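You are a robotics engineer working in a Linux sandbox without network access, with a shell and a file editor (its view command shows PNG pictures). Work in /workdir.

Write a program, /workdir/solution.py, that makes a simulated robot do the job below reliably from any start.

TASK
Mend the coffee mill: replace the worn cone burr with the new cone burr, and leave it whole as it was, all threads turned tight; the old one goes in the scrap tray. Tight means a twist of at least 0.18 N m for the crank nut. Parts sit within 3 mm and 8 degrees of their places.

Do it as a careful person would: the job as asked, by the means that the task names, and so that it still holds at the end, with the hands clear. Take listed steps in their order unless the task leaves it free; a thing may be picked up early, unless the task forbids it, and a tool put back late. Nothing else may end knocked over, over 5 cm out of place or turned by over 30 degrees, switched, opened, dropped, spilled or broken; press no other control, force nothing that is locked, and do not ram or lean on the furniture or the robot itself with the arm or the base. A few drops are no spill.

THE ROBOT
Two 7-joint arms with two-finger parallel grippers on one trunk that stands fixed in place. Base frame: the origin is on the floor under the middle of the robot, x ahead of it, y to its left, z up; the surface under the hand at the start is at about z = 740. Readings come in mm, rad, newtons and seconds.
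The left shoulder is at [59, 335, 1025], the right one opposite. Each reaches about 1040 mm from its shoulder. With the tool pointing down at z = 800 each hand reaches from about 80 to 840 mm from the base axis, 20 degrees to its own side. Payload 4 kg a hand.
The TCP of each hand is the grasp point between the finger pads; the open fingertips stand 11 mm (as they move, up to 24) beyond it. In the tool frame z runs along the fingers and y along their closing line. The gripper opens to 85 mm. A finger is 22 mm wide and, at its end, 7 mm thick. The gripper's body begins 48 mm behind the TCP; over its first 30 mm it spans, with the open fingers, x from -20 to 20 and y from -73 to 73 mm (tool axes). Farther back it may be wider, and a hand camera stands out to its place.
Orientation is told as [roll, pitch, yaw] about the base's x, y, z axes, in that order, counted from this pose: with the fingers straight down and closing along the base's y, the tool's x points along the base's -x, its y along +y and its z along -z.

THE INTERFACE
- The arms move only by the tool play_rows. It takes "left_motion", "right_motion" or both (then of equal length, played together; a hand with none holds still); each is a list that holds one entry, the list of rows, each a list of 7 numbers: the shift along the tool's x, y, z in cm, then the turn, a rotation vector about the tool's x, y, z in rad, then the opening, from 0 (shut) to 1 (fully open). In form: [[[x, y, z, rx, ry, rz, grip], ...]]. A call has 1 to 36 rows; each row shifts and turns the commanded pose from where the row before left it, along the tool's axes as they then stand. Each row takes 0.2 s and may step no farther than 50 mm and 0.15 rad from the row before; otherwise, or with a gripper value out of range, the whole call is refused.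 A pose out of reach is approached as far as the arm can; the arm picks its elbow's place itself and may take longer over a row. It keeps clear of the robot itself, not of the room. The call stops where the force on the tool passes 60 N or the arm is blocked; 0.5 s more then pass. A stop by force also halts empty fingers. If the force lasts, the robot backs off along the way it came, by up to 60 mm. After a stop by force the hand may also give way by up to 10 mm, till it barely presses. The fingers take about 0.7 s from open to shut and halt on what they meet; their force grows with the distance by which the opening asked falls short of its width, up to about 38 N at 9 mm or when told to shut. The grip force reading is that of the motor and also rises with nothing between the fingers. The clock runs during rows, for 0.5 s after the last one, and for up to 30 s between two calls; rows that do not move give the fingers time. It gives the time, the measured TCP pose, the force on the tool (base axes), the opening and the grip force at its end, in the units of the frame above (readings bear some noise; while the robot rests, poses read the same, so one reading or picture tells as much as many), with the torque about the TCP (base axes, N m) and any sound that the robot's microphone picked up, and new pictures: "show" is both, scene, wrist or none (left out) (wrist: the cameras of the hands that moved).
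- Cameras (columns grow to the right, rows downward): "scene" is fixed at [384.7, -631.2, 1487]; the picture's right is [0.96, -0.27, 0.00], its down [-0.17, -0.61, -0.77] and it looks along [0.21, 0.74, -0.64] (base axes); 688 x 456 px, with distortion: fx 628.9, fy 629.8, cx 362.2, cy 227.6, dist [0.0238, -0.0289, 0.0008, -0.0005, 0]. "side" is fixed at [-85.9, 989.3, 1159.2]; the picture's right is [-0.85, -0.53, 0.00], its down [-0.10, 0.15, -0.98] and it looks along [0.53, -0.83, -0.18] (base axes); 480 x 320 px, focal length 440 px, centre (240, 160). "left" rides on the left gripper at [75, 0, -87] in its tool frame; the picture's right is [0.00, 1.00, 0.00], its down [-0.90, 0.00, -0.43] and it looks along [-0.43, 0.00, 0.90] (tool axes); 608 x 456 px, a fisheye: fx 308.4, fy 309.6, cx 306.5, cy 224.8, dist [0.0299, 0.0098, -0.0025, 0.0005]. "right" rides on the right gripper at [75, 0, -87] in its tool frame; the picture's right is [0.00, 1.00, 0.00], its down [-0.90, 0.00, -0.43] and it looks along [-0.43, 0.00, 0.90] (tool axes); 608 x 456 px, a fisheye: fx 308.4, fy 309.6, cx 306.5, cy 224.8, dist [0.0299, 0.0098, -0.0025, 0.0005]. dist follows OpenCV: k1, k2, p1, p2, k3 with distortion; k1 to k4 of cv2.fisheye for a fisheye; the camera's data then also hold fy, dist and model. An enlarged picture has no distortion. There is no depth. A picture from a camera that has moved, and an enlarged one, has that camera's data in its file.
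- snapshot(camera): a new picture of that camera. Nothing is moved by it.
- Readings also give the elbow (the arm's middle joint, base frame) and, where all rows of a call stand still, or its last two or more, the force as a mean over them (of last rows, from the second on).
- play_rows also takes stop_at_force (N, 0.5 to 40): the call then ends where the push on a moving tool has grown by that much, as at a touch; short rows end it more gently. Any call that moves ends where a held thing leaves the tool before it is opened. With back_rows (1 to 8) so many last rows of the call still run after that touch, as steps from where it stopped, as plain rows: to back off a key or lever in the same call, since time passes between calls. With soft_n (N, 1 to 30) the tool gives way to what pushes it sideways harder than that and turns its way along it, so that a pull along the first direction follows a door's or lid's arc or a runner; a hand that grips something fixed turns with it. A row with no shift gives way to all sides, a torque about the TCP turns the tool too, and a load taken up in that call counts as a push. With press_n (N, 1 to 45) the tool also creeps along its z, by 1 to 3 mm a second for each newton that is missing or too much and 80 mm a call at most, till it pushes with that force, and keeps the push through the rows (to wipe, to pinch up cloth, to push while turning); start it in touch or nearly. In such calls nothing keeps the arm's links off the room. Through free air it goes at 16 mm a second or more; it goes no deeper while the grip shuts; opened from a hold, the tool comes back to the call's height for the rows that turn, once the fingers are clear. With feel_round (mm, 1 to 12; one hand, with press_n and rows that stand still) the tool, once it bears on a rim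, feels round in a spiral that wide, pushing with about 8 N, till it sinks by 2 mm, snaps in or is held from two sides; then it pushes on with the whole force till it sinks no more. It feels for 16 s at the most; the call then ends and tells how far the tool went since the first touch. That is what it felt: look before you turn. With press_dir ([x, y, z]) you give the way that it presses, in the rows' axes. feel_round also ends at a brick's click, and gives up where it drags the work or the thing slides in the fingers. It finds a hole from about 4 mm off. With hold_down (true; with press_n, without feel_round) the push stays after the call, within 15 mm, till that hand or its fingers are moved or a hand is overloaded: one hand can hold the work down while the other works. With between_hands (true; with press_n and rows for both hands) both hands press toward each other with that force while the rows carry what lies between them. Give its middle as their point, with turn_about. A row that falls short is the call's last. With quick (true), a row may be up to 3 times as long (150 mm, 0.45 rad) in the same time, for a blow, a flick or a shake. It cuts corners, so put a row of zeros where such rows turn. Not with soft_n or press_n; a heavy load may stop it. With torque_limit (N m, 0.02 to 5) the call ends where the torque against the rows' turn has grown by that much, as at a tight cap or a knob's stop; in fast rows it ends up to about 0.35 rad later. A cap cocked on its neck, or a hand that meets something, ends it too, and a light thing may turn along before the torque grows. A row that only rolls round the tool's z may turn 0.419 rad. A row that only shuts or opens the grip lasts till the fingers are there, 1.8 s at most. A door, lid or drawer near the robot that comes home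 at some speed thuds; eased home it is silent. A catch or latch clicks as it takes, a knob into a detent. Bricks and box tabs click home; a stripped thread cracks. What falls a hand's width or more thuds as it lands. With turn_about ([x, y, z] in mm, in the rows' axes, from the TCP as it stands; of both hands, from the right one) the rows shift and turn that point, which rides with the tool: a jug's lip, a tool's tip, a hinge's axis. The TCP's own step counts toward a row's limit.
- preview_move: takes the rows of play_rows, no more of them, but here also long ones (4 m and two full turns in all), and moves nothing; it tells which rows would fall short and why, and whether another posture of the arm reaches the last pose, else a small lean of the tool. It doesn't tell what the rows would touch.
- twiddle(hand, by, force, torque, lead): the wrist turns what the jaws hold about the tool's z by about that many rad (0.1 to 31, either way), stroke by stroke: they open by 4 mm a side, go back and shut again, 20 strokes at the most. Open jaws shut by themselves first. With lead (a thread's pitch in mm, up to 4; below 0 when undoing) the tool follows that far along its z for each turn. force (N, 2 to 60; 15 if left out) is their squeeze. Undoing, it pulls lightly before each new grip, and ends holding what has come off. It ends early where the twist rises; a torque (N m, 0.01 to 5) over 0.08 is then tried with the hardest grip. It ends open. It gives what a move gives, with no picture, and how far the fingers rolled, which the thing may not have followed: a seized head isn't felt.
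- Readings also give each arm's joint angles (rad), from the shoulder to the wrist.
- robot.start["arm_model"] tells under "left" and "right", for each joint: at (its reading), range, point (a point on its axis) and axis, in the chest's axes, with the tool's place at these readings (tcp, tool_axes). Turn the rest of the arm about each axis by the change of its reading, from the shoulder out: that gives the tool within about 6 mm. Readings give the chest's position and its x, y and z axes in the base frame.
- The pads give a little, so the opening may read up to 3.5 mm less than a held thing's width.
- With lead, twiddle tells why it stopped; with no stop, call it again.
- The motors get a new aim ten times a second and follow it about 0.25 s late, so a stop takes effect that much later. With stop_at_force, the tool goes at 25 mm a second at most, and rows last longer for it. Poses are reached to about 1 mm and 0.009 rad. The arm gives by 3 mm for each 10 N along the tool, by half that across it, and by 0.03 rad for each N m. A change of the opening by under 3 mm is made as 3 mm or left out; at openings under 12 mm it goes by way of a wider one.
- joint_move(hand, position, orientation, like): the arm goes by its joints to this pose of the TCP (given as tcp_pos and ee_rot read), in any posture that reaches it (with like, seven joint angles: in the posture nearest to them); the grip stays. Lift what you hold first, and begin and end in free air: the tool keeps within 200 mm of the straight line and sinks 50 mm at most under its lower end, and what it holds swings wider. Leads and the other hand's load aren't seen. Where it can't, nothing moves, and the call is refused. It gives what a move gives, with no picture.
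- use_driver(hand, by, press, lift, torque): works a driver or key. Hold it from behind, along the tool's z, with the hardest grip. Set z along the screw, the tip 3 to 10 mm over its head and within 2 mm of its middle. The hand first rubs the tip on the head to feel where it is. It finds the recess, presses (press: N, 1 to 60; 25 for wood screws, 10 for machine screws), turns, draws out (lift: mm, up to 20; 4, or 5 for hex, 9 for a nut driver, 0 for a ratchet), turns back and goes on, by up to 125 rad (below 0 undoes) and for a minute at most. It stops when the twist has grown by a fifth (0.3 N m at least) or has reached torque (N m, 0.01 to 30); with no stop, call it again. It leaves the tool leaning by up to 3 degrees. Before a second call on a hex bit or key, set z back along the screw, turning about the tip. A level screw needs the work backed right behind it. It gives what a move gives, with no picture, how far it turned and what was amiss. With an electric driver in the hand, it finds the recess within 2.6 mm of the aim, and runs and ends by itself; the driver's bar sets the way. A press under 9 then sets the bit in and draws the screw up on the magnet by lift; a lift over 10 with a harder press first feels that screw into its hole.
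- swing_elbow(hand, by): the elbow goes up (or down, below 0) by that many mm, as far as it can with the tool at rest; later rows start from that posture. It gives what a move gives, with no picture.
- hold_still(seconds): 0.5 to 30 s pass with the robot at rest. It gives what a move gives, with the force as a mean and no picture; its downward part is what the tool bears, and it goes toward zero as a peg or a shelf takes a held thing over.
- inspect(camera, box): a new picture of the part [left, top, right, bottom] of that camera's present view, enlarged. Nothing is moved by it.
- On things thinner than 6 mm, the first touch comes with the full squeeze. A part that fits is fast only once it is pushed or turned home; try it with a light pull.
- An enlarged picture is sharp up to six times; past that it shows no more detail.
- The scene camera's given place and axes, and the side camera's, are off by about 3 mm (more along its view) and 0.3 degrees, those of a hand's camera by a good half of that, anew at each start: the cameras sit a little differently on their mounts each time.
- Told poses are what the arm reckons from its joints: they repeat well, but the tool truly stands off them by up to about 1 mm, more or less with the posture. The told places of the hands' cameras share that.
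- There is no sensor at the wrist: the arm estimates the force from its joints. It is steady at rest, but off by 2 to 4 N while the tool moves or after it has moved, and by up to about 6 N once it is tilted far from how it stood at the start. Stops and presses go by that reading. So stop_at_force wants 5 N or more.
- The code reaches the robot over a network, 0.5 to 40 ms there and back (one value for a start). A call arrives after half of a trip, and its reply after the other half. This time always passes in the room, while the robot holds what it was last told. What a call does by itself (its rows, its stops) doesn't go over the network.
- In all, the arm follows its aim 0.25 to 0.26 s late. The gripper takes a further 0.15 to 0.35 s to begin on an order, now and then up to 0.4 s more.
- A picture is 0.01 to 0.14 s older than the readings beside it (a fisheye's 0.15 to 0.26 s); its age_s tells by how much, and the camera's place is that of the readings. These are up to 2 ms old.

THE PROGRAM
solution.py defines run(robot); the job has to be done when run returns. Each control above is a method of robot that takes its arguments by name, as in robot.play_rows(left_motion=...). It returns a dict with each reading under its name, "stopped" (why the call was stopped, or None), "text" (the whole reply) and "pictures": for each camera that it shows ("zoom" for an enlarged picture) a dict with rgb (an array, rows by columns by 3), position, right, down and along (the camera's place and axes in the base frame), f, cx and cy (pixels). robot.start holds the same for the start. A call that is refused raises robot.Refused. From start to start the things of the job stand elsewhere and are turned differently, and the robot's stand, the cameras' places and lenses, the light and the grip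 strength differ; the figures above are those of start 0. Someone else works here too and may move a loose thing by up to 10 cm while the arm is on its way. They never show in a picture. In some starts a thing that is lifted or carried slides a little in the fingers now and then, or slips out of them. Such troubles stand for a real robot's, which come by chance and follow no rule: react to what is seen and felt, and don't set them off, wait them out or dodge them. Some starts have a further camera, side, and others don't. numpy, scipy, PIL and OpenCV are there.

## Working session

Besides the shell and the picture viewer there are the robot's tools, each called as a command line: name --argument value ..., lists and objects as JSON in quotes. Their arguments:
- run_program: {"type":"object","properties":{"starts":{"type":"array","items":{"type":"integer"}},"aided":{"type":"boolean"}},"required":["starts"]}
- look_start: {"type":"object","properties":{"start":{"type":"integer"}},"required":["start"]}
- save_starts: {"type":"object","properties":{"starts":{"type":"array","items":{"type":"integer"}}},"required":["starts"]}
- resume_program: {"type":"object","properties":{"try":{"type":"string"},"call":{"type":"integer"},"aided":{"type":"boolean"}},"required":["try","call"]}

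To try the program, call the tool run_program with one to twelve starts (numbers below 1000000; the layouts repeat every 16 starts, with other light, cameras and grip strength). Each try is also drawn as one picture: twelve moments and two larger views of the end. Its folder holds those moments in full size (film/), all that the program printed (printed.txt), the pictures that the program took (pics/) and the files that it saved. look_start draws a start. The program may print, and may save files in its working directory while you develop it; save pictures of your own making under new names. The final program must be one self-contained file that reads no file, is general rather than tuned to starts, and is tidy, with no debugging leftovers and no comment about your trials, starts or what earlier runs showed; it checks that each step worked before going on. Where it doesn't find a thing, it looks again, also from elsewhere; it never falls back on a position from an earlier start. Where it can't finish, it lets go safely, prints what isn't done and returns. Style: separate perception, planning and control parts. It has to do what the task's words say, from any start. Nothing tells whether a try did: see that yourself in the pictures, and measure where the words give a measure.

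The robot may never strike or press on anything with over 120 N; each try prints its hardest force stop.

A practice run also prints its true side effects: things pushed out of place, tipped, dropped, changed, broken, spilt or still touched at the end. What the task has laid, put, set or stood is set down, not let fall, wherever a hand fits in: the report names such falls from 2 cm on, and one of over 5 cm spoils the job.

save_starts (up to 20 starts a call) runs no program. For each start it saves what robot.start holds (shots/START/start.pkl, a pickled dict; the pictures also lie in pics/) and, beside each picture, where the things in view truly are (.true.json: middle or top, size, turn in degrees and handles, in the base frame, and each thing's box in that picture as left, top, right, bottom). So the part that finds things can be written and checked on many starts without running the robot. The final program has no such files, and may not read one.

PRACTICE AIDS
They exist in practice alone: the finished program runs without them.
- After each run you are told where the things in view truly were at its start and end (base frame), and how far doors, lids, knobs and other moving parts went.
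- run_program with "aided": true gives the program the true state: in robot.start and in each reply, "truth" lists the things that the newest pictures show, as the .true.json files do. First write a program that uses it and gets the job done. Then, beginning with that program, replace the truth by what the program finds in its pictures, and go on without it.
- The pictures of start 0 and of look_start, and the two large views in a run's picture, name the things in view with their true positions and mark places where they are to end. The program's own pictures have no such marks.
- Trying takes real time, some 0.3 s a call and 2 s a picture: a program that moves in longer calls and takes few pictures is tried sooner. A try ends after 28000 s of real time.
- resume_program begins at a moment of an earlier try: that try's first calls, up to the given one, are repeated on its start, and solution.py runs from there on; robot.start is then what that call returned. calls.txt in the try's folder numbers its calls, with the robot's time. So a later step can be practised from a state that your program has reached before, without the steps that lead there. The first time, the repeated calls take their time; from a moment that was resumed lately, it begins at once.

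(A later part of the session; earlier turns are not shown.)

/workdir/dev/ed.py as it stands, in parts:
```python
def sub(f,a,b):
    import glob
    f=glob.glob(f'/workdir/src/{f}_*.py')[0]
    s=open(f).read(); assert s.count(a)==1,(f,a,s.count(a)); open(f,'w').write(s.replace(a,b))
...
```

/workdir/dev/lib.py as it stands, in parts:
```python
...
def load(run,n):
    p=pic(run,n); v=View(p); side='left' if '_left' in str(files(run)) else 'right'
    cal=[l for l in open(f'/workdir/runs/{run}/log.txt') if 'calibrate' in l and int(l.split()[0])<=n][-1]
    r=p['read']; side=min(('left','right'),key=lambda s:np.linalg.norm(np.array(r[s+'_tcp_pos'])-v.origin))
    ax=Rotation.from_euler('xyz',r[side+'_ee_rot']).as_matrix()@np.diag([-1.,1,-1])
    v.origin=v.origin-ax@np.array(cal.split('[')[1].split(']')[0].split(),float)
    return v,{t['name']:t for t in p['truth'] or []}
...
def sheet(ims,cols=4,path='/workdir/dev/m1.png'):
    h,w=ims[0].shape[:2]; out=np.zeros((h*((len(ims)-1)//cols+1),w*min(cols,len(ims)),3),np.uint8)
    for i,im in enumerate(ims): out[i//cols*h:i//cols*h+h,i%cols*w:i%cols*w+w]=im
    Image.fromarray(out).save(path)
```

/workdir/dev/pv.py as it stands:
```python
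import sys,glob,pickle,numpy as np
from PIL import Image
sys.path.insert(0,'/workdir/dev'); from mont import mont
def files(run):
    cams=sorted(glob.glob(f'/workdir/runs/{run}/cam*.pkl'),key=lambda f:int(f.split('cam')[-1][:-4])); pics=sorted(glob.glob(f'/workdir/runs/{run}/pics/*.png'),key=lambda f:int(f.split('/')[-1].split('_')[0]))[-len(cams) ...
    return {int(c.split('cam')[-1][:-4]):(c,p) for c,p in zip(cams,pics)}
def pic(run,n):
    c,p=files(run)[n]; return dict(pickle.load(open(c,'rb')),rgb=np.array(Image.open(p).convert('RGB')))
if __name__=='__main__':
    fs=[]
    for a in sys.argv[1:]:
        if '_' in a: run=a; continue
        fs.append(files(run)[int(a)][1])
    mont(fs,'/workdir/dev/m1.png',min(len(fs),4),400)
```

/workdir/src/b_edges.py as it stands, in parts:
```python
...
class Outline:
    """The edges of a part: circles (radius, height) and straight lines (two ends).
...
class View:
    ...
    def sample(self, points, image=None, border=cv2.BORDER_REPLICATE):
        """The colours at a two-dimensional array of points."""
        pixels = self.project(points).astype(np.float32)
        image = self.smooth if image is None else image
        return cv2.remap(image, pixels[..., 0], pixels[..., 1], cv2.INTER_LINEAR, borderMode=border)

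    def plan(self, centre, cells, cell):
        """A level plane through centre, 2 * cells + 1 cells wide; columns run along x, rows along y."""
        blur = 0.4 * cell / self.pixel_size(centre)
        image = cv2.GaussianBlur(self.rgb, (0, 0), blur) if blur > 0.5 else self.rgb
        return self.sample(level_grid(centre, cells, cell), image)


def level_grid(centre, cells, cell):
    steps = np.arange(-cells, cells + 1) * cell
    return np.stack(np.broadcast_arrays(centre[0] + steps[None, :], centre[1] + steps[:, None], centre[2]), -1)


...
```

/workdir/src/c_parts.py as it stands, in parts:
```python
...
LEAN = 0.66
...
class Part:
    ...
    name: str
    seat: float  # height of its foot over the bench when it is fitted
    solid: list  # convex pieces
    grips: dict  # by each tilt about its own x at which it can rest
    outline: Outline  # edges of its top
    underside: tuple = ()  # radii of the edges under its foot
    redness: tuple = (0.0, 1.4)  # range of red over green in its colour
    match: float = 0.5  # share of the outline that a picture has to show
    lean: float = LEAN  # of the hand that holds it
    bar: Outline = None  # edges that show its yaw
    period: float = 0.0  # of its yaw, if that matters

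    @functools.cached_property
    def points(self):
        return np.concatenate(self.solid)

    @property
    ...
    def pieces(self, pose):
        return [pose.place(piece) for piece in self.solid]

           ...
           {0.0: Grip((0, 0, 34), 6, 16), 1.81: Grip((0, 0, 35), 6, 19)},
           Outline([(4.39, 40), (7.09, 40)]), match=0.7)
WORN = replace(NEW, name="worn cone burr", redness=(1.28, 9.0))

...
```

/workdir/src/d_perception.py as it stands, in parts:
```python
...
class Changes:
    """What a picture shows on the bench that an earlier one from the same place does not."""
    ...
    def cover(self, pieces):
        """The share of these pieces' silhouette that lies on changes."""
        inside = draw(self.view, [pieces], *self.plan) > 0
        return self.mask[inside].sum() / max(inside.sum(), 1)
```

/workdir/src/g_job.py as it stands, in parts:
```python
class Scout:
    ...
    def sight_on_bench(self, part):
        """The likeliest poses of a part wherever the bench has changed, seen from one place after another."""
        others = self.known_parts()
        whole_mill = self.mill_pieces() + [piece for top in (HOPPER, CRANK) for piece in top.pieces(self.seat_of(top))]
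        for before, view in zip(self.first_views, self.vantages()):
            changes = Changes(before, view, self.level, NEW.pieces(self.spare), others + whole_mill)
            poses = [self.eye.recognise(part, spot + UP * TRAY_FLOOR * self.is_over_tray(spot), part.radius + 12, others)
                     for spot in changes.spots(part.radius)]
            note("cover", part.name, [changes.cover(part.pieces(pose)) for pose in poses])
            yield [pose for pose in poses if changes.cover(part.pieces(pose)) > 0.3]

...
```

```bash
cd /workdir; sed -n 350,700p src/g_job.py; cat dev/build.sh; cat dev/spy.py
```

```text
    def pick_from_bench(self, part):
        self.use_hand(self.hand_for(part))
        pose = self.loose.pop(part)
        self.map_bench(part.pieces(pose))
        hold = self.bench_hold(part, pose)
        note("pick", part.name, pose.yaw - hold.twist, self.awkwardness(hold, pose))
        if self.awkwardness(hold, pose) > 4 * AWKWARD:
            raise Setback(f"the {part.name} cannot be taken where it stands")
        heading = pose.yaw - hold.twist
        self.hover(pose.foot - direction(heading) * 30 * (part is CRANK), 75, heading, part.lean, hold.width + 30)
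        seen = self.eye.locate(part, pose, 12, check_colour=True)
        if seen is None:
            raise Setback(f"the {part.name} is not where it was")
        seen.yaw = pose.yaw + wrap(seen.yaw - pose.yaw)
        self.close_on(Hold.planned(part, seen, seen.yaw - hold.twist), seen)

    def shift(self, part, pose):
        """Sets a stray part on a free place: nearer to upright if a hand can do that from here, else handier."""
        tilt, crank_twist = pose.rest_tilt, self.mill_hold(self.hand_for(CRANK), CRANK).twist

        def helps(hold):
            if tilt:
                return can_right(hold, tilt)
            return hold.lean == part.lean and (part is not CRANK or np.cos(hold.twist - crank_twist) > 0)

        def cost(hand, hold, meant):
            return self.bench.awkwardness(hand.shoulder, hold, meant) + AWKWARD * ((hand is not self.hand) + (not helps(hold)))

        ways = [(hand, *way) for hand in self.hands for way in ways_to_take(part, pose, hand.outward(pose.spot))]
        hand, hold, pose = self.cheapest(part, ways, lambda way: cost(*way))
        tcp, attitude = hold.tool(pose)
        note("shift", part.name, hand.side, tcp, list(attitude), helps(hold), self.bench.awkwardness(hand.shoulder, hold, pose))
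        self.use_hand(hand)
        self.approach(at_height(tcp, self.level + TRAVEL_HEIGHT), attitude, hold.width + 16)
        self.close_on(hold, pose, slack=7.0)
        self.lift_to(self.held_pose().foot[2] - self.level + 40)
        self.rise()
        if helps(hold):
            self.park(self.mill.foot, righted(tilt))
        else:
            helpful = [other for _, other, _ in ways if helps(other)]
            self.park(pose.spot, tilt, [max(helpful, key=lambda other: np.cos(other.twist - hold.twist))])

    def close_on_fitted(self, hold, pose):
        """Grips the topmost part on the shaft; one that was only presumed there counts as lost if that fails."""
        try:
            self.close_on(hold, pose)
        except Setback:
            if hold.part is self.presumed:
                self.fitted.remove(hold.part)
            raise
        finally:
            self.presumed = None

    def pick_from_mill(self, part):
        view = self.find_mill()
        hold = self.mill_hold(self.hand, part)
        self.hover(self.mill.foot, 195, self.seat_of(part).yaw - hold.twist, opening=hold.width + 16)
        self.see_shaft()
        pose = self.seat_of(part)
        if part is CRANK:
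            pose.yaw += wrap(measure_turn(view, part, pose).yaw - pose.yaw)
            pose = Pose(pose.foot + UP * 1.4, pose.yaw, np.cross(UP, direction(pose.yaw)) * self.CRANK_SAG)
        self.close_on_fitted(Hold.planned(part, pose, pose.yaw - hold.twist), pose)
        self.fitted.remove(part)
        if part is CRANK:
            self.carry(self.held_pose().foot)
        self.lift_to(SHAFT_TOP + 10)
        self.check_hold()

    def over_shaft(self, height):
        """The upright tool's TCP over the shaft, as near to height as the arm reaches."""
        foot = self.mill.foot
        return at_height(foot, min(self.level + height, upright_ceiling(self.hand.shoulder, foot)))

    def unscrew_nut(self):
        self.find_mill()
        hand, hold = self.hand, self.mill_hold(self.hand, NUT)
        _, attitude = hold.tool(self.seat_of(NUT))
        hand.move(self.over_shaft(240) - direction(attitude.heading) * 30 + UP * 30, attitude, hold.width + 16)
        hand.move(self.over_shaft(210))
        view = self.eye.close_up(self.mill.foot + UP * 126, 60)
        rim = search_level(view, HOPPER_RIM, self.mill.foot, 8, 0.4)[0]
        rim = fit_outline(view, HOPPER_RIM, rim, "xy", (1.2, 0.8, 0.4))
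        note("rim", rim.foot, rim.quality)
        if rim.quality < 0.2:
            raise Setback("the mill is not where it was")
        self.mill.foot = rim.foot
        self.close_on_fitted(hold, self.seat_of(NUT))
        hold, self.hold, seated = self.hold, None, hand.tcp
        for turns in range(1, 16):
            if "come off" in hand.twiddle(by=-2 * np.pi, force=30, lead=-self.PITCH)[1]:
                break
            place = seated + UP * min(turns * self.PITCH, 8.0)
            hand.move(place, attitude, hold.width + 12)
            hand.grip(0.0)
            if hand.feel(place + UP * 6, 7.0, 1.5):
                break
            hand.move(place)
        else:
            raise Setback("the nut did not come off")
        hand.load, self.hold = hold.width, hold
        self.fitted.remove(NUT)
        hand.move(at_height(hand.aim, max(self.over_shaft(205)[2], hand.aim[2])), Attitude(hand.attitude.heading, 0.0))
        self.rise()
        self.check_hold()

    def centre_on(self, pose):
        """Comes down to pose, again if need be, until the held part is exactly there."""
        for _ in range(6):
            self.carry(pose.foot + UP * 3, pose.yaw)
            self.carry(pose.foot, pose.yaw)
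            note("centre", self.hold.part.name, at_height(self.held_pose().foot - pose.foot, 0.0))
            if level_distance(self.held_pose().foot, pose.foot) < 0.45:
                return

    def bring_over_shaft(self):
        """Carries the held part beside the shaft's tip, measures both, and centres it just over the tip."""
        hold, part = self.hold, self.hold.part
        extra_turn = self.crank_lead if part is CRANK else 0.0
        yaw = self.fitting_yaw(hold, extra_turn)
        back = direction(yaw - hold.twist) * (28 if part is CRANK else 1.4 * part.radius + 12)
        high = self.level + SHAFT_TOP + (24 if part in (CRANK, NUT) else 12)
        self.carry(at_height(self.held_pose().foot, high))
        self.carry(at_height(self.mill.foot - back, high), yaw)
        self.see_shaft()
        self.check_hold()
        scatter = at_height(self.chance.normal(0, 0.25 * min(self.attempts[part], 3), 2), 0.0)
        pose = Pose(self.mill.foot + scatter + UP * (SHAFT_TOP + 3), self.fitting_yaw(hold, extra_turn))
        self.centre_on(pose)
        return pose

    def work_down(self, seat):
        """Lowers the held part to seat, feeling round where it catches on a rim; tells how far over it ended."""
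        gap = self.lower_to(seat)
        for _ in range(2):
            if gap > 2.0:
                self.hand.feel_round()
                gap = self.lower_to(Pose(at_height(self.held_pose().foot, seat.foot[2]), seat.yaw))
        return gap

    def slide_on(self, part):
        """Lowers a part from the bench down the shaft to its seat."""
        self.pick_from_bench(part)
        seat = self.bring_over_shaft()
        seat.foot[2] = self.level + part.seat
        if part is CRANK:
            self.lower_to(seat, 0.5)
            self.check_hold()
            gap = self.held_pose().foot[2] - seat.foot[2]
        else:
            gap = self.work_down(seat)
        if abs(gap) > 2.5:
            raise Setback(f"the {part.name} did not go down to its seat")
        self.release()
        self.fitted.append(part)
        self.hand.feel(at_height(self.hand.aim, self.level + 215))

    def screw_on_nut(self):
        """Screws the nut from the bench onto the shaft; tells whether it ran all the way down and is tight."""
        self.pick_from_bench(NUT)
        hand, mouth = self.hand, self.bring_over_shaft()
        mouth.foot[2] = self.level + SHAFT_TOP - 3
        if abs(self.work_down(mouth)) > 2.5:
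            raise Setback("the nut did not find the shaft")
        attitude, start, width, self.hold = hand.attitude, hand.tcp, self.hold.width, None
        rolled, stops = 0.0, 0
        while rolled < 70 and stops < 2:
            angle, reason = hand.twiddle(by=2 * np.pi, force=15, lead=self.PITCH, torque=self.TIGHT)
            if hand.opening < width + 4:
                raise Setback("the nut fell off the shaft")
            rolled += max(angle, 0.5)
            stops = stops * (angle < 0.5) + 1 if "torque asked for" in reason else 0
            hand.move(start - UP * min(rolled / (2 * np.pi) * self.PITCH, 7.0), attitude, width + 12)
        self.fitted.append(NUT)
        hand.move(at_height(hand.aim, self.over_shaft(205)[2]))
        return stops == 2 and rolled > 30


class Job(Fitter):
    """The order of the work, and what to do when a step goes wrong."""

    STACK = [NEW, RING, HOPPER, CRANK, NUT]
    MOST_STEPS, MOST_ATTEMPTS = 60, 10

    def __init__(self, robot):
        super().__init__(robot)
        self.misfits = {WORN}
        self.missing = set()

    @property
    def scrapped(self):
        return WORN in self.loose and self.is_over_tray(self.loose[WORN].place(WORN.middle))

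    def take_off(self, part):
        self.use_hand(self.hand_for(part))
        if part is WORN:
            self.find_tray()
        self.map_bench()
        if part is NUT:
            self.unscrew_nut()
        else:
            self.pick_from_mill(part)
        self.missing.clear()
        if part is WORN:
            self.put_in_tray()
        else:
            self.park(self.mill.foot)

    def put_in_tray(self):
        spot = self.tray.foot + UP * TRAY_FLOOR
        yaws = self.hand.outward(spot) + self.hold.twist + np.arange(-1.5, 1.51, 0.1)
        poses = [Resting(WORN, spot, yaw, 0.0) for yaw in yaws]
        self.set_down(min(poses, key=lambda pose: self.awkwardness(self.hold, pose)))
        self.find_tray()

    def scrap(self, part):
        self.find_tray()
        self.pick_from_bench(part)
        self.rise()
        self.put_in_tray()

    def put_on(self, part):
        self.misfits.add(part)
        if part is not NUT:
            self.slide_on(part)
        elif not self.screw_on_nut():
            raise Setback("the nut did not get tight at the foot of its thread")
        self.misfits.discard(part)
        self.missing.clear()
        view = self.find_mill()
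        if part in (HOPPER, NUT):
            self.check_turn(view, CRANK if part is NUT else part)

    def check_turn(self, view, part):
        """Marks a fitted part to be put on again if it is turned too far from how it was."""
        seat = self.seat_of(part)
        error = wrap(measure_turn(view, part, seat).yaw - seat.yaw, part.period)
        note("seated", part.name, np.degrees(error))
        if abs(error) > np.radians(7.0) and self.attempts[part] < 3:
            self.misfits.add(part)
            self.attempts[part] += 1
            self.crank_lead -= np.clip(error, -0.1, 0.1) * (part is CRANK)

    def retrieve(self, part):
        """Finds a part whose place is not known and, if need be, stands it up or moves it to where it can be taken."""
        pose = self.find_stray(part)
        if pose is None:
            self.missing.add(part)
            return
        if part is WORN and self.is_over_tray(pose.spot):
            self.loose[part] = pose
            return
        standing = pose.rest_tilt == 0 and pose.spot[2] < self.level + 10 and self.eye.locate(part, pose, 8, any_turn=True)
        self.use_hand(self.hand_for(part))
        self.map_bench(part.pieces(pose))
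        if standing and self.awkwardness(self.bench_hold(part, standing), standing) < AWKWARD:
            self.loose[part] = standing
        else:
            self.shift(part, pose)

    def put_aside(self):
        """Gets rid of the held part: on a free place if that works, else on whatever is under it."""
        hand, hold = self.hand, self.hold
        tilt = np.sin(hold.twist) * round(hold.lean - hand.attitude.lean, 1)
        for again in range(3):
            try:
                self.lift_to(SHAFT_TOP + 10)
                if again:
                    self.map_bench()
                return self.park(self.mill.foot, tilt)
            except Setback:
                if not hand.load:
                    return
        hand.feel(at_height(hand.aim, self.level))

    def recover(self):
        """Leaves the hand empty, open and up, whatever it was doing."""
        hand = self.hand
        if hand.load:
            self.put_aside()
        if self.hold and level_distance(self.held_pose().foot, self.mill.foot) < 8:
            self.presumed = self.hold.part
            self.fitted.append(self.presumed)
            self.misfits.add(self.presumed)
        hand.grip(max(hand.opening, self.hold.width + 16 if self.hold else 42.0))
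        self.hold = None
        if hand.aim[2] < self.level + 200:
            hand.feel(at_height(hand.aim, self.level + 200), 12.0)
        hand.unfold()
        self.rise()

    def next_step(self):
        """The step that is due, and its part; None when no more can be done."""
        for part in (WORN, *self.STACK):
            if part not in (*self.fitted, *self.loose, *self.missing):
                return self.retrieve, part
        needed = self.STACK[len(self.fitted):][:1]
        if self.missing.intersection(needed) and HOPPER in self.fitted and self.attempts[HOPPER] < 3:
            self.misfits.add(HOPPER)
            self.attempts[HOPPER] = 3
        if self.misfits.intersection(self.fitted):
            return self.take_off, self.fitted[-1]
        if WORN in self.loose and not self.scrapped:
            return self.scrap, WORN
        if needed and needed[0] in self.loose:
            return self.put_on, needed[0]
        return None

    def mend(self):
        self.survey()
        for _ in range(self.MOST_STEPS):
            due = self.next_step()
            if due is None:
                break
            step, part = due
            try:
                note("STEP", part.name, step.__name__)
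                step(part)
            except Setback as setback:
                note("setback", part.name, str(setback))
                self.attempts[part] += 1
                if self.attempts[part] > self.MOST_ATTEMPTS:
                    raise
                self.recover()
                self.find_mill()

    def left_undone(self):
        wrong = [f"the {part.name} is not fitted properly" for part in self.STACK
                 if part not in self.fitted or part in self.misfits]
        return wrong + [f"the {WORN.name} is not in the scrap tray"] * (not self.scrapped)


def run(robot):
    job = Job(robot)
    try:
        job.mend()
    except (Setback, robot.Refused) as trouble:
        print("Gave up:", trouble)
    try:
        job.recover()
        job.go_high(0.0, 0.0)
    except (Setback, robot.Refused) as trouble:
        print("Could not withdraw the hand:", trouble)
    undone = job.left_undone()
    print("Not done: " + "; ".join(undone) if undone else "The mill is mended.")
cd /workdir; cat src/[a-g]_*.py dev/spy.py > solution.py; python3 -m py_compile solution.py

import pickle as _pk, sys as _sys
_LOG=open('log.txt','w'); _ST={'n':0,'t':0,'T':{},'last':{}}
_NAMES={'crank':'mill crank','hopper':'mill hopper','new cone burr':'cone burr'}
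def extra(r):
    return ' / '.join(l for l in r['text'].split('\n') if not l.startswith(('left_','right_','chest','t:')) and 'joints allow' not in l)[:330]
def _f(a):
    if isinstance(a,(np.ndarray,list)): return '['+' '.join(f'{x:.2f}' for x in a)+']'
    return f'{a:.2f}' if isinstance(a,(float,np.floating)) else str(a)
def _tr(n):
    t=_ST['T'].get(_NAMES.get(n,n))
    return '' if not t or 'centre' not in t else f" <T {t['centre'][0]:.0f} {t['centre'][1]:.0f} z{t['foot_top_z'][0]:.0f} y{t['yaw']:.0f} t{t.get('tilt')}>"
def note(*a):
    n='coffee mill' if a[0] in('shaft','mill','rim') else (a[1] if len(a)>1 and isinstance(a[1],str) else None)
    print(_ST['n'],f"{_ST['t']:.0f}s",*map(_f,a),_tr(n) if n else '',file=_LOG,flush=True)
class _Spy:
    def __init__(s,r): s._r=r; s.start=r.start; s.Refused=r.Refused; _ST['T']={t['name']:t for t in r.start.get('truth') or []}
    def __getattr__(s,name):
        f=getattr(s._r,name)
        def g(**k):
            _ST['n']+=1
            key=next((q for q in k if q.endswith('_motion')),None)
            if name=='play_rows' and _ST.get('drop') is not None and k[key][0][0][6]==0:
                rows=[list(q) for q in k[key][0]]; path=np.cumsum([np.linalg.norm(q[:3])*10 for q in rows])
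                if path[-1]>_ST['drop']:
                    i=max(int(np.searchsorted(path,_ST['drop']))-1,0); _ST['drop']=None; rows=rows[:i+4]
                    for q in rows[i:]: q[6]=min(1.0,_ST['last'][key[:-6]+'opening']/85+0.2)
                    f(**dict(k,**{key:[rows]})); r=f(**{key:[[[0.0]*7]]}); r['stopped']='the held thing left the tool'; note('INJECTED DROP',r[key[:-6]+'tcp_pos'])
                else: _ST['drop']-=path[-1]; r=f(**k)
            else: r=f(**k)
            _ST['t']=r.get('t',_ST['t'])
            if r.get('pictures'):
                _ST['T']={t['name']:t for t in r.get('truth') or []}
                for c,p in r['pictures'].items(): _pk.dump(dict({k:v for k,v in p.items() if k!='rgb'},truth=r.get('truth'),read=_ST['last']),open(f"cam{_ST['n']:03d}.pkl",'wb'))
            elif 'left_tcp_pos' in r:
                _ST['last']={k:v for k,v in r.items() if k not in('pictures','text','truth')}
                e=extra(r)
                if name=='play_rows' and e and any(w in e.lower() for w in('sound','heard','thud','left the','slip','slid')): note('text',e)
            return r
        return g
_run=run
def run(robot):
    try: _run(_Spy(robot))
    finally: note('end')
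```

```bash
cd /workdir; cat dev/t4.py; cat dev/lib.py; cat dev/ed.py; cat dev/ev.py; grep -n -E "cover|recognise|STEP|setback" runs/037_start7/log.txt | head -60
```

```text
from lib import *
import sys,pickle
run=sys.argv[1]; F=files(run)
wide=[n for n in F if 'zoom' not in F[n][1]]
print(wide[:12],[n for n in wide if int(sys.argv[2])<=n<int(sys.argv[2])+25])
def pos(n): p=pickle.load(open(F[n][0],'rb')); return np.array([*p['position'],*(200*np.array(p['along']))])
ims=[]
for n in [n for n in wide if int(sys.argv[2])<=n][:4]:
    m=min([k for k in wide if k<32][::-1],key=lambda k:round(np.linalg.norm(pos(k)-pos(n))/10))
    v,T=load(run,n); b,_=load(run,m); c=Changes(b,v,739.8,[],[])
    a=np.uint8(v.plan(*c.plan)); a[c.mask>0]=(255,0,255); ims.append(np.rot90(a)[:,::-1][60:400].copy()); print(n,m,[s[:2] for s in c.spots(28)])
sheet(ims,2)
import glob,sys,os
sys.path.insert(0,'/workdir/dev')
exec(''.join(open(f).read() for f in sorted(glob.glob('/workdir/src/[a-g]_*.py'))))
from pv import pic,files
from PIL import Image
def note(*a): pass
NAMES={NUT:'crank nut',CRANK:'mill crank',HOPPER:'mill hopper',RING:'ring burr',WORN:'worn cone burr',NEW:'cone burr'}
def load(run,n):
    p=pic(run,n); v=View(p); side='left' if '_left' in str(files(run)) else 'right'
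    cal=[l for l in open(f'/workdir/runs/{run}/log.txt') if 'calibrate' in l and int(l.split()[0])<=n][-1]
    r=p['read']; side=min(('left','right'),key=lambda s:np.linalg.norm(np.array(r[s+'_tcp_pos'])-v.origin))
    ax=Rotation.from_euler('xyz',r[side+'_ee_rot']).as_matrix()@np.diag([-1.,1,-1])
    v.origin=v.origin-ax@np.array(cal.split('[')[1].split(']')[0].split(),float)
    return v,{t['name']:t for t in p['truth'] or []}
def overlay(v,part,pose,size=330):
    c=pose.place(part.middle); cell=part.radius*3.2/size; n=size//2
    im=np.uint8(v.plan(c,n,cell)); sk=sketch(v,part,pose,c,n,cell)[...,0]
    e=cv2.Canny(np.uint8(sk*4),50,100)>0; im[e]=(0,255,255); return im
def sheet(ims,cols=4,path='/workdir/dev/m1.png'):
    h,w=ims[0].shape[:2]; out=np.zeros((h*((len(ims)-1)//cols+1),w*min(cols,len(ims)),3),np.uint8)
    for i,im in enumerate(ims): out[i//cols*h:i//cols*h+h,i%cols*w:i%cols*w+w]=im
    Image.fromarray(out).save(path)
def sub(f,a,b):
    import glob
    f=glob.glob(f'/workdir/src/{f}_*.py')[0]
    s=open(f).read(); assert s.count(a)==1,(f,a,s.count(a)); open(f,'w').write(s.replace(a,b))
def cut(f,a,b,new=''):
    """replace from the start of a up to (not including) b"""
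    import glob
    f=glob.glob(f'/workdir/src/{f}_*.py')[0]
    s=open(f).read(); assert s.count(a)==1,(f,a,s.count(a)); i=s.index(a); j=s.index(b,i+1) if b else len(s); open(f,'w').write(s[:i]+new+s[j:])
import sys,glob,re
for run in sorted(glob.glob(f'/workdir/runs/{sys.argv[1]}_start*'),key=lambda r:int(r.split('start')[-1])):
    L=open(run+'/log.txt').read().split('\n'); print('==',run.split('/')[-1],L[-2][:14],open(run+'/printed.txt').read().strip().split('\n')[-1][:100])
    n=0
    for l in L:
        w=l.split()
        if len(w)<3: continue
        k=w[2]; show=k in('setback','text','short','blocked','shift') or 'retrieve' in l
        if k=='seated' and abs(float(w[4]))>4.5: show=True
        if k=='hold':
            v=[float(x) for x in re.search(r'\[(.*?)\]',l).group(1).split()]; a=float(l.split(']')[1].split()[0])
            show=max(map(abs,v))>2.5 or abs(a)>3
        if show:
            n+=1
            if n<int(sys.argv[2]) if len(sys.argv)>2 else 14: print('  ',re.sub(r'(\d\d)\.\d+',r'\1',l).replace(' burr','').replace(' hand out of reach, approached as far as the arm can','').replace('; the commanded pose is now the measured one','')[:150])
8:27 54s STEP crank nut take_off  <T 657 -6 z894 y-82 t0>
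23:76 363s STEP crank take_off  <T 663 -49 z871 y-82 t9>
35:100 399s STEP hopper take_off  <T 657 -6 z826 y-82 t0>
46:121 435s STEP ring burr take_off  <T 657 -6 z806 y-82 t0>
57:140 472s STEP worn cone burr take_off  <T 657 -6 z806 y-82 t0>
67:164 514s STEP new cone burr put_on  <T 480 -37 z740 y-96 t0>
70:169 521s setback new cone burr the new cone burr is not where it was  <T 430 -15 z740 y-82 t0>
72:175 531s STEP new cone burr retrieve  <T 430 -15 z740 y-82 t0>
74:178 533s recognise new cone burr [657.82 -6.23 814.93] [704.29 -36.83 814.93] 188.50 103.71 0.30 1.54  <T 430 -15 z740 y-82 t0>
75:181 537s recognise new cone burr [418.00 -16.00 739.93] [431.03 -14.87 739.93] 0.00 0.00 0.65 0.98  <T 430 -15 z740 y-82 t0>
76:182 537s recognise new cone burr [634.00 -520.00 739.93] [606.80 -502.43 739.93] 16.04 103.71 0.57 2.11  <T 430 -15 z740 y-82 t0>
77:182 537s cover new cone burr [0.25 0.00]  <T 430 -15 z740 y-82 t0>
78:185 541s recognise new cone burr [286.00 -334.00 739.93] [286.00 -352.13 739.93] 96.26 103.71 0.28 1.25  <T 430 -15 z740 y-82 t0>
79:186 541s recognise new cone burr [426.00 -16.00 739.93] [429.97 -15.43 739.93] 0.00 0.00 0.60 0.97  <T 430 -15 z740 y-82 t0>
80:187 541s recognise new cone burr [548.00 98.00 743.93] [544.03 81.00 743.93] 168.45 103.71 0.31 2.46  <T 430 -15 z740 y-82 t0>
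81:187 541s cover new cone burr [0.01 0.27 0.12]  <T 430 -15 z740 y-82 t0>
82:190 544s recognise new cone burr [422.00 -2.00 739.93] [430.50 -15.03 739.93] 0.00 0.00 0.57 0.97  <T 430 -15 z740 y-82 t0>
83:190 544s cover new cone burr [0.23]  <T 430 -15 z740 y-82 t0>
84:193 548s recognise new cone burr [422.00 -30.00 739.93] [431.07 -14.70 739.93] 0.00 0.00 0.69 0.99  <T 430 -15 z740 y-82 t0>
85:194 548s recognise new cone burr [-20.00 -412.00 739.93] [3.23 -393.30 739.93] 0.00 0.00 0.39 1.34  <T 430 -15 z740 y-82 t0>
86:195 548s recognise new cone burr [594.00 -456.00 739.93] [588.33 -430.50 739.93] 340.91 103.71 0.35 1.97  <T 430 -15 z740 y-82 t0>
87:196 548s recognise new cone burr [156.00 -268.00 739.93] [141.83 -268.57 739.93] 0.00 0.00 0.45 1.11  <T 430 -15 z740 y-82 t0>
88:196 548s cover new cone burr [0.22 0.06 0.06 0.06]  <T 430 -15 z740 y-82 t0>
```

```bash
cd /workdir; grep -h -E "cover" runs/03*/log.txt | head -60; ls runs | tail -50; du -sh runs; df -h /workdir | tail -1; nproc
```

```text
37 600s cover ring burr [0.64 0.63]  <T 397 -197 z740 y175 t0>
62 656s cover ring burr [0.74]  <T 359 89 z734 y-124 t90>
87 704s cover ring burr [0.74]  <T 530 -136 z735 y-137 t90>
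114 757s cover ring burr [0.58 0.58]  <T 361 93 z740 y-136 t180>
139 807s cover ring burr [0.71]  <T 552 -136 z733 y-148 t90>
172 892s cover ring burr [0.63]  <T 432 -224 z737 y159 t90>
221 999s cover crank nut [0.90 0.00 0.01]  <T 375 80 z740 y-44 t0>
40 68s cover new cone burr [0.31 0.09 0.11 0.06 0.11]  <T 514 -56 z740 y49 t0>
279 759s cover crank [0.56 0.59]  <T 331 -235 z734 y-69 t77>
30 44s cover new cone burr [0.24]  <T 444 -36 z740 y-92 t0>
37 47s cover new cone burr [0.27 0.00 0.00 0.07 0.00]  <T 444 -36 z740 y-92 t0>
285 732s cover crank [0.85 0.69]  <T 480 -143 z740 y-120 t0>
207 608s cover ring burr [0.13 0.11]  <T 479 -336 z740 y-158 t0>
211 612s cover ring burr [0.37 0.10]  <T 479 -336 z740 y-158 t0>
218 615s cover ring burr [0.25 0.00 0.16 0.06 0.11]  <T 479 -336 z740 y-158 t0>
226 620s cover ring burr [0.12 0.00 0.11 0.00 0.00 0.32]  <T 479 -336 z740 y-158 t0>
246 648s cover ring burr [0.14 0.09 0.25 0.11]  <T 479 -336 z740 y-158 t0>
252 652s cover ring burr [0.41 0.10 0.09 0.09]  <T 479 -336 z740 y-158 t0>
258 656s cover ring burr [0.00 0.23 0.10 0.09]  <T 479 -336 z740 y-158 t0>
266 661s cover ring burr [0.19 0.00 0.03 0.42 0.07 0.00]  <T 479 -336 z740 y-158 t0>
284 689s cover ring burr [0.11 0.06]  <T 479 -336 z740 y-158 t0>
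292 693s cover ring burr [0.40 0.22 0.15 0.02 0.21 0.00]  <T 479 -336 z740 y-158 t0>
300 698s cover ring burr [0.11 0.21 0.00 0.10 0.13 0.18]  <T 479 -336 z740 y-158 t0>
309 704s cover ring burr [0.14 0.00 0.02 0.43 0.06 0.00 0.00]  <T 479 -336 z740 y-158 t0>
328 732s cover ring burr [0.14 0.17 0.01]  <T 479 -336 z740 y-158 t0>
332 736s cover ring burr [0.35 0.08]  <T 479 -336 z740 y-158 t0>
340 746s cover ring burr [0.00 0.17 0.13 0.03]  <T 479 -336 z740 y-158 t0>
347 750s cover ring burr [0.14 0.00 0.01 0.49 0.00]  <T 479 -336 z740 y-158 t0>
375 800s cover ring burr [0.10 0.25 0.11 0.10]  <T 479 -336 z740 y-158 t0>
382 804s cover ring burr [0.73 0.00 0.73 0.10 0.24]  <T 479 -336 z740 y-158 t0>
391 809s cover ring burr [0.89 0.00 0.89 0.00 0.06 0.28 0.20]  <T 479 -336 z740 y-158 t0>
421 874s cover ring burr [0.13 0.12 0.07]  <T 479 -336 z740 y-158 t0>
426 878s cover ring burr [0.72 0.00 0.69]  <T 479 -336 z740 y-158 t0>
436 882s cover ring burr [0.88 0.00 0.00 0.89 0.17 0.00 0.00 0.24]  <T 479 -336 z740 y-158 t0>
445 889s cover ring burr [0.00 0.22 0.00 0.02 0.00 0.00 0.11]  <T 479 -336 z740 y-158 t0>
466 919s cover ring burr [0.53 0.11 0.17 0.11 0.01]  <T 479 -336 z740 y-158 t0>
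472 925s cover ring burr [0.69 0.00 0.68 0.10]  <T 479 -336 z740 y-158 t0>
482 929s cover ring burr [0.88 0.00 0.89 0.00 0.04 0.23 0.00 0.17]  <T 479 -336 z740 y-158 t0>
491 935s cover ring burr [0.00 0.22 0.14 0.03 0.13 0.00 0.04]  <T 479 -336 z740 y-158 t0>
523 995s cover ring burr [0.15 0.22 0.11 0.01 0.15]  <T 479 -336 z740 y-158 t0>
531 1001s cover ring burr [0.72 0.00 0.69 0.09 0.02 0.10]  <T 479 -336 z740 y-158 t0>
542 1012s cover ring burr [0.88 0.00 0.00 0.89 0.23 0.00 0.13]  <T 479 -336 z740 y-158 t0>
550 1018s cover ring burr [0.00 0.22 0.07 0.00 0.14 0.07]  <T 479 -336 z740 y-158 t0>
569 1048s cover ring burr [0.13 0.25 0.13]  <T 479 -336 z740 y-158 t0>
575 1052s cover ring burr [0.70 0.00 0.69 0.06]  <T 479 -336 z740 y-158 t0>
585 1057s cover ring burr [0.86 0.00 0.00 0.00 0.19 0.85 0.14 0.14]  <T 479 -336 z740 y-158 t0>
594 1063s cover ring burr [0.00 0.00 0.21 0.02 0.00 0.07 0.05]  <T 479 -336 z740 y-158 t0>
625 1126s cover ring burr [0.14 0.15 0.12 0.03]  <T 479 -336 z740 y-158 t0>
633 1131s cover ring burr [0.71 0.00 0.71 0.00 0.16 0.00]  <T 479 -336 z740 y-158 t0>
641 1136s cover ring burr [0.87 0.00 0.87 0.20 0.15 0.05]  <T 479 -336 z740 y-158 t0>
648 1142s cover ring burr [0.00 0.25 0.08 0.00 0.08]  <T 479 -336 z740 y-158 t0>
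672 1172s cover ring burr [0.30 0.15 0.02 0.00 0.11 0.29 0.11 0.07]  <T 479 -336 z740 y-158 t0>
678 1178s cover ring burr [0.72 0.00 0.00 0.73]  <T 479 -336 z740 y-158 t0>
687 1182s cover ring burr [0.87 0.00 0.00 0.20 0.86 0.07 0.00]  <T 479 -336 z740 y-158 t0>
696 1189s cover ring burr [0.00 0.22 0.09 0.00 0.15 0.09 0.14]  <T 479 -336 z740 y-158 t0>
716 1220s cover ring burr [0.16 0.08 0.12 0.11]  <T 479 -336 z740 y-158 t0>
723 1224s cover ring burr [0.71 0.00 0.26 0.70 0.26]  <T 479 -336 z740 y-158 t0>
734 1235s cover ring burr [0.89 0.00 0.88 0.15 0.33 0.25 0.00]  <T 479 -336 z740 y-158 t0>
764 1301s cover ring burr [0.12 0.15 0.06]  <T 479 -336 z740 y-158 t0>
772 1305s cover ring burr [0.72 0.00 0.11 0.72 0.00 0.12]  <T 479 -336 z740 y-158 t0>
019_start1
020_start0
021_start0
022_start0
022_start1
022_start2
022_start3
023_start1
023_start17
023_start4
023_start5
023_start6
023_start7
024_start0
025_start0
025_start17
026_start0
026_start17
027_start0
028_start0
029_start0
030_start0
031_start1
031_start6
032_start1
032_start10
032_start15
032_start5
032_start8
032_start9
033_start11
033_start12
033_start13
033_start14
033_start2
033_start5
034_start5
035_start5
036_start11
036_start12
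036_start2
036_start5
037_start16
037_start17
037_start18
037_start19
037_start20
037_start3
037_start4
037_start7
3.2G	runs
/dev/vda        252G  4.6G   77G   6% /
2
```

```bash
cd /workdir/dev; cat > t5.py <<'EOF'
from lib import *
import sys,pickle
run=sys.argv[1]; F=files(run)
wide=[n for n in F if 'zoom' not in F[n][1]]
def pos(n): p=pickle.load(open(F[n][0],'rb')); return np.array([*p['position'],*(200*np.array(p['along']))])
ims=[]
for n in [n for n in wide if int(sys.argv[2])<=n][:4]:
    m=min([k for k in wide if k<32][::-1],key=lambda k:round(np.linalg.norm(pos(k)-pos(n))/10))
    v,T=load(run,n); b,_=load(run,m); c=Changes(b,v,739.8,[],[])
    a=np.uint8(v.plan(*c.plan)); a2=a.copy(); a2[c.mask>0]=(255,0,255)
    L=lambda w: np.log(cv2.GaussianBlur(w.sample(level_grid(*c.plan),border=cv2.BORDER_CONSTANT),(0,0),0.7)+4).mean(-1)
    now,ear=L(v),L(b); near=np.ones((5,5))
    ex=now-np.clip(now,cv2.erode(ear,near),cv2.dilate(ear,near)); print(n,m,np.median(now-ear))
    e=np.repeat(np.uint8(np.clip(128+ex*300,0,255))[...,None],3,-1)
    for q in (a,a2,e): ims.append(cv2.resize(np.rot90(q)[:,::-1][130:330,160:360].copy(),None,fx=2,fy=2,interpolation=cv2.INTER_NEAREST))
sheet(ims[:9],3)
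EOF
python3 t5.py 037_start7 178
```

```text
180 29 -0.070363045
184 18 -0.03997612
189 20 0.092615604
192 22 -0.0790863
```

View /workdir/dev/m1.png

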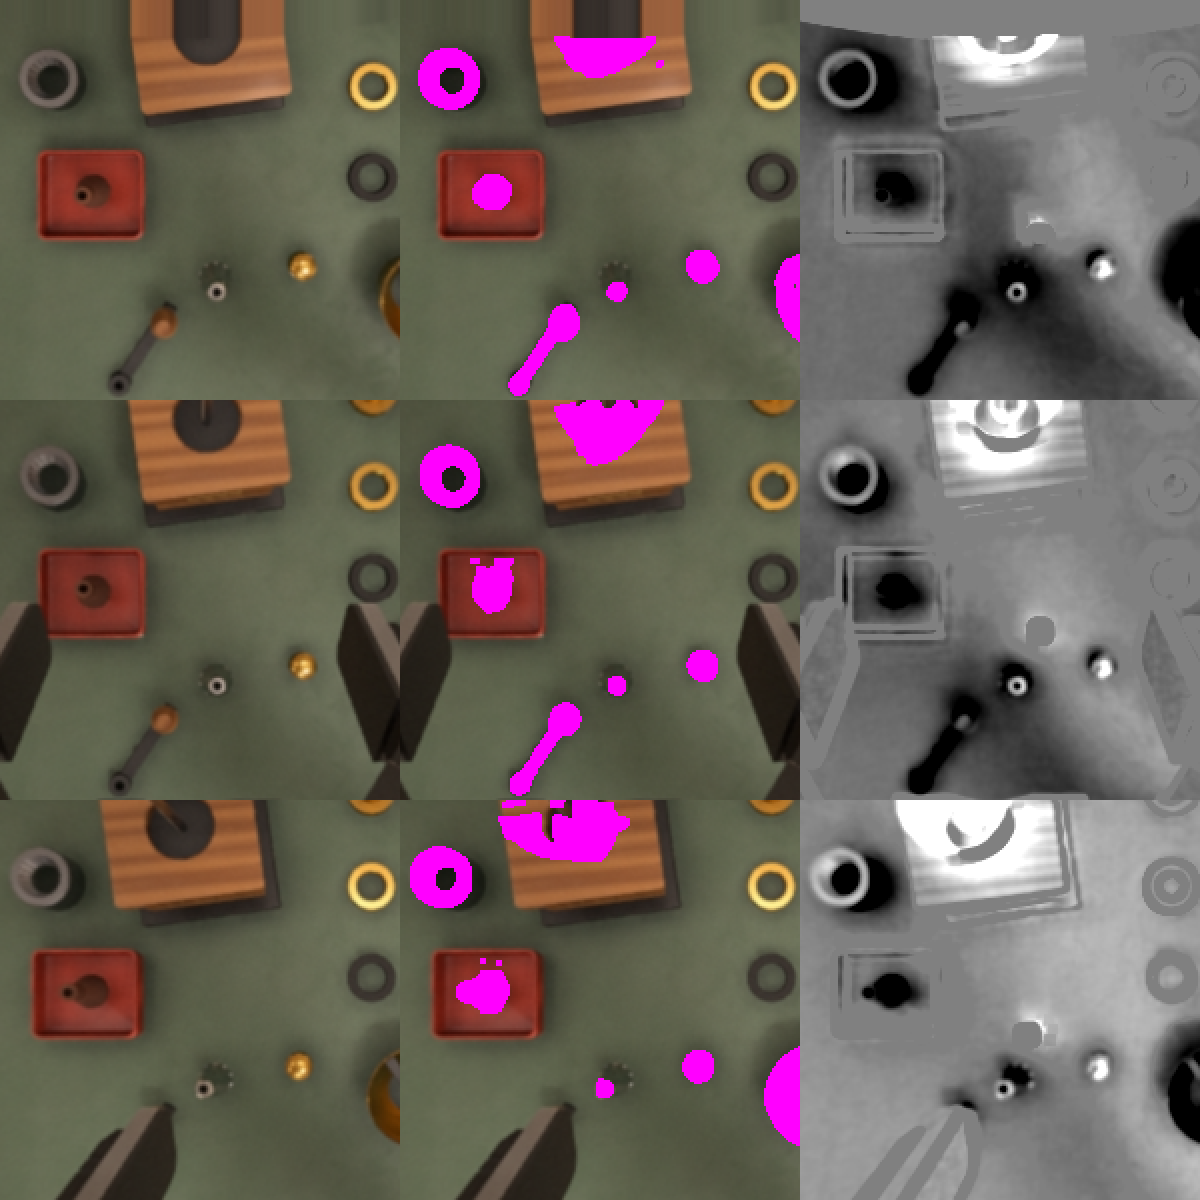

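```bash
cd /workdir/dev; python3 - <<'EOF'
from ed import *
sub('c','''    lean: float = LEAN  # of the hand''','''    contrast: float = 0.3  # least share of its silhouette that does not mirror the bench's colour
    lean: float = LEAN  # of the hand''')
sub('c','Outline([(4.39, 40), (7.09, 40)]), match=0.7)','Outline([(4.39, 40), (7.09, 40)]), match=0.7, contrast=0.13)')
sub('c','redness=(1.28, 9.0))','redness=(1.28, 9.0), contrast=0.25)')
sub('g','changes.cover(part.pieces(pose)) > 0.3]','changes.cover(part.pieces(pose)) > part.contrast]')
EOF
sh build.sh
```

```text
(no output)
```

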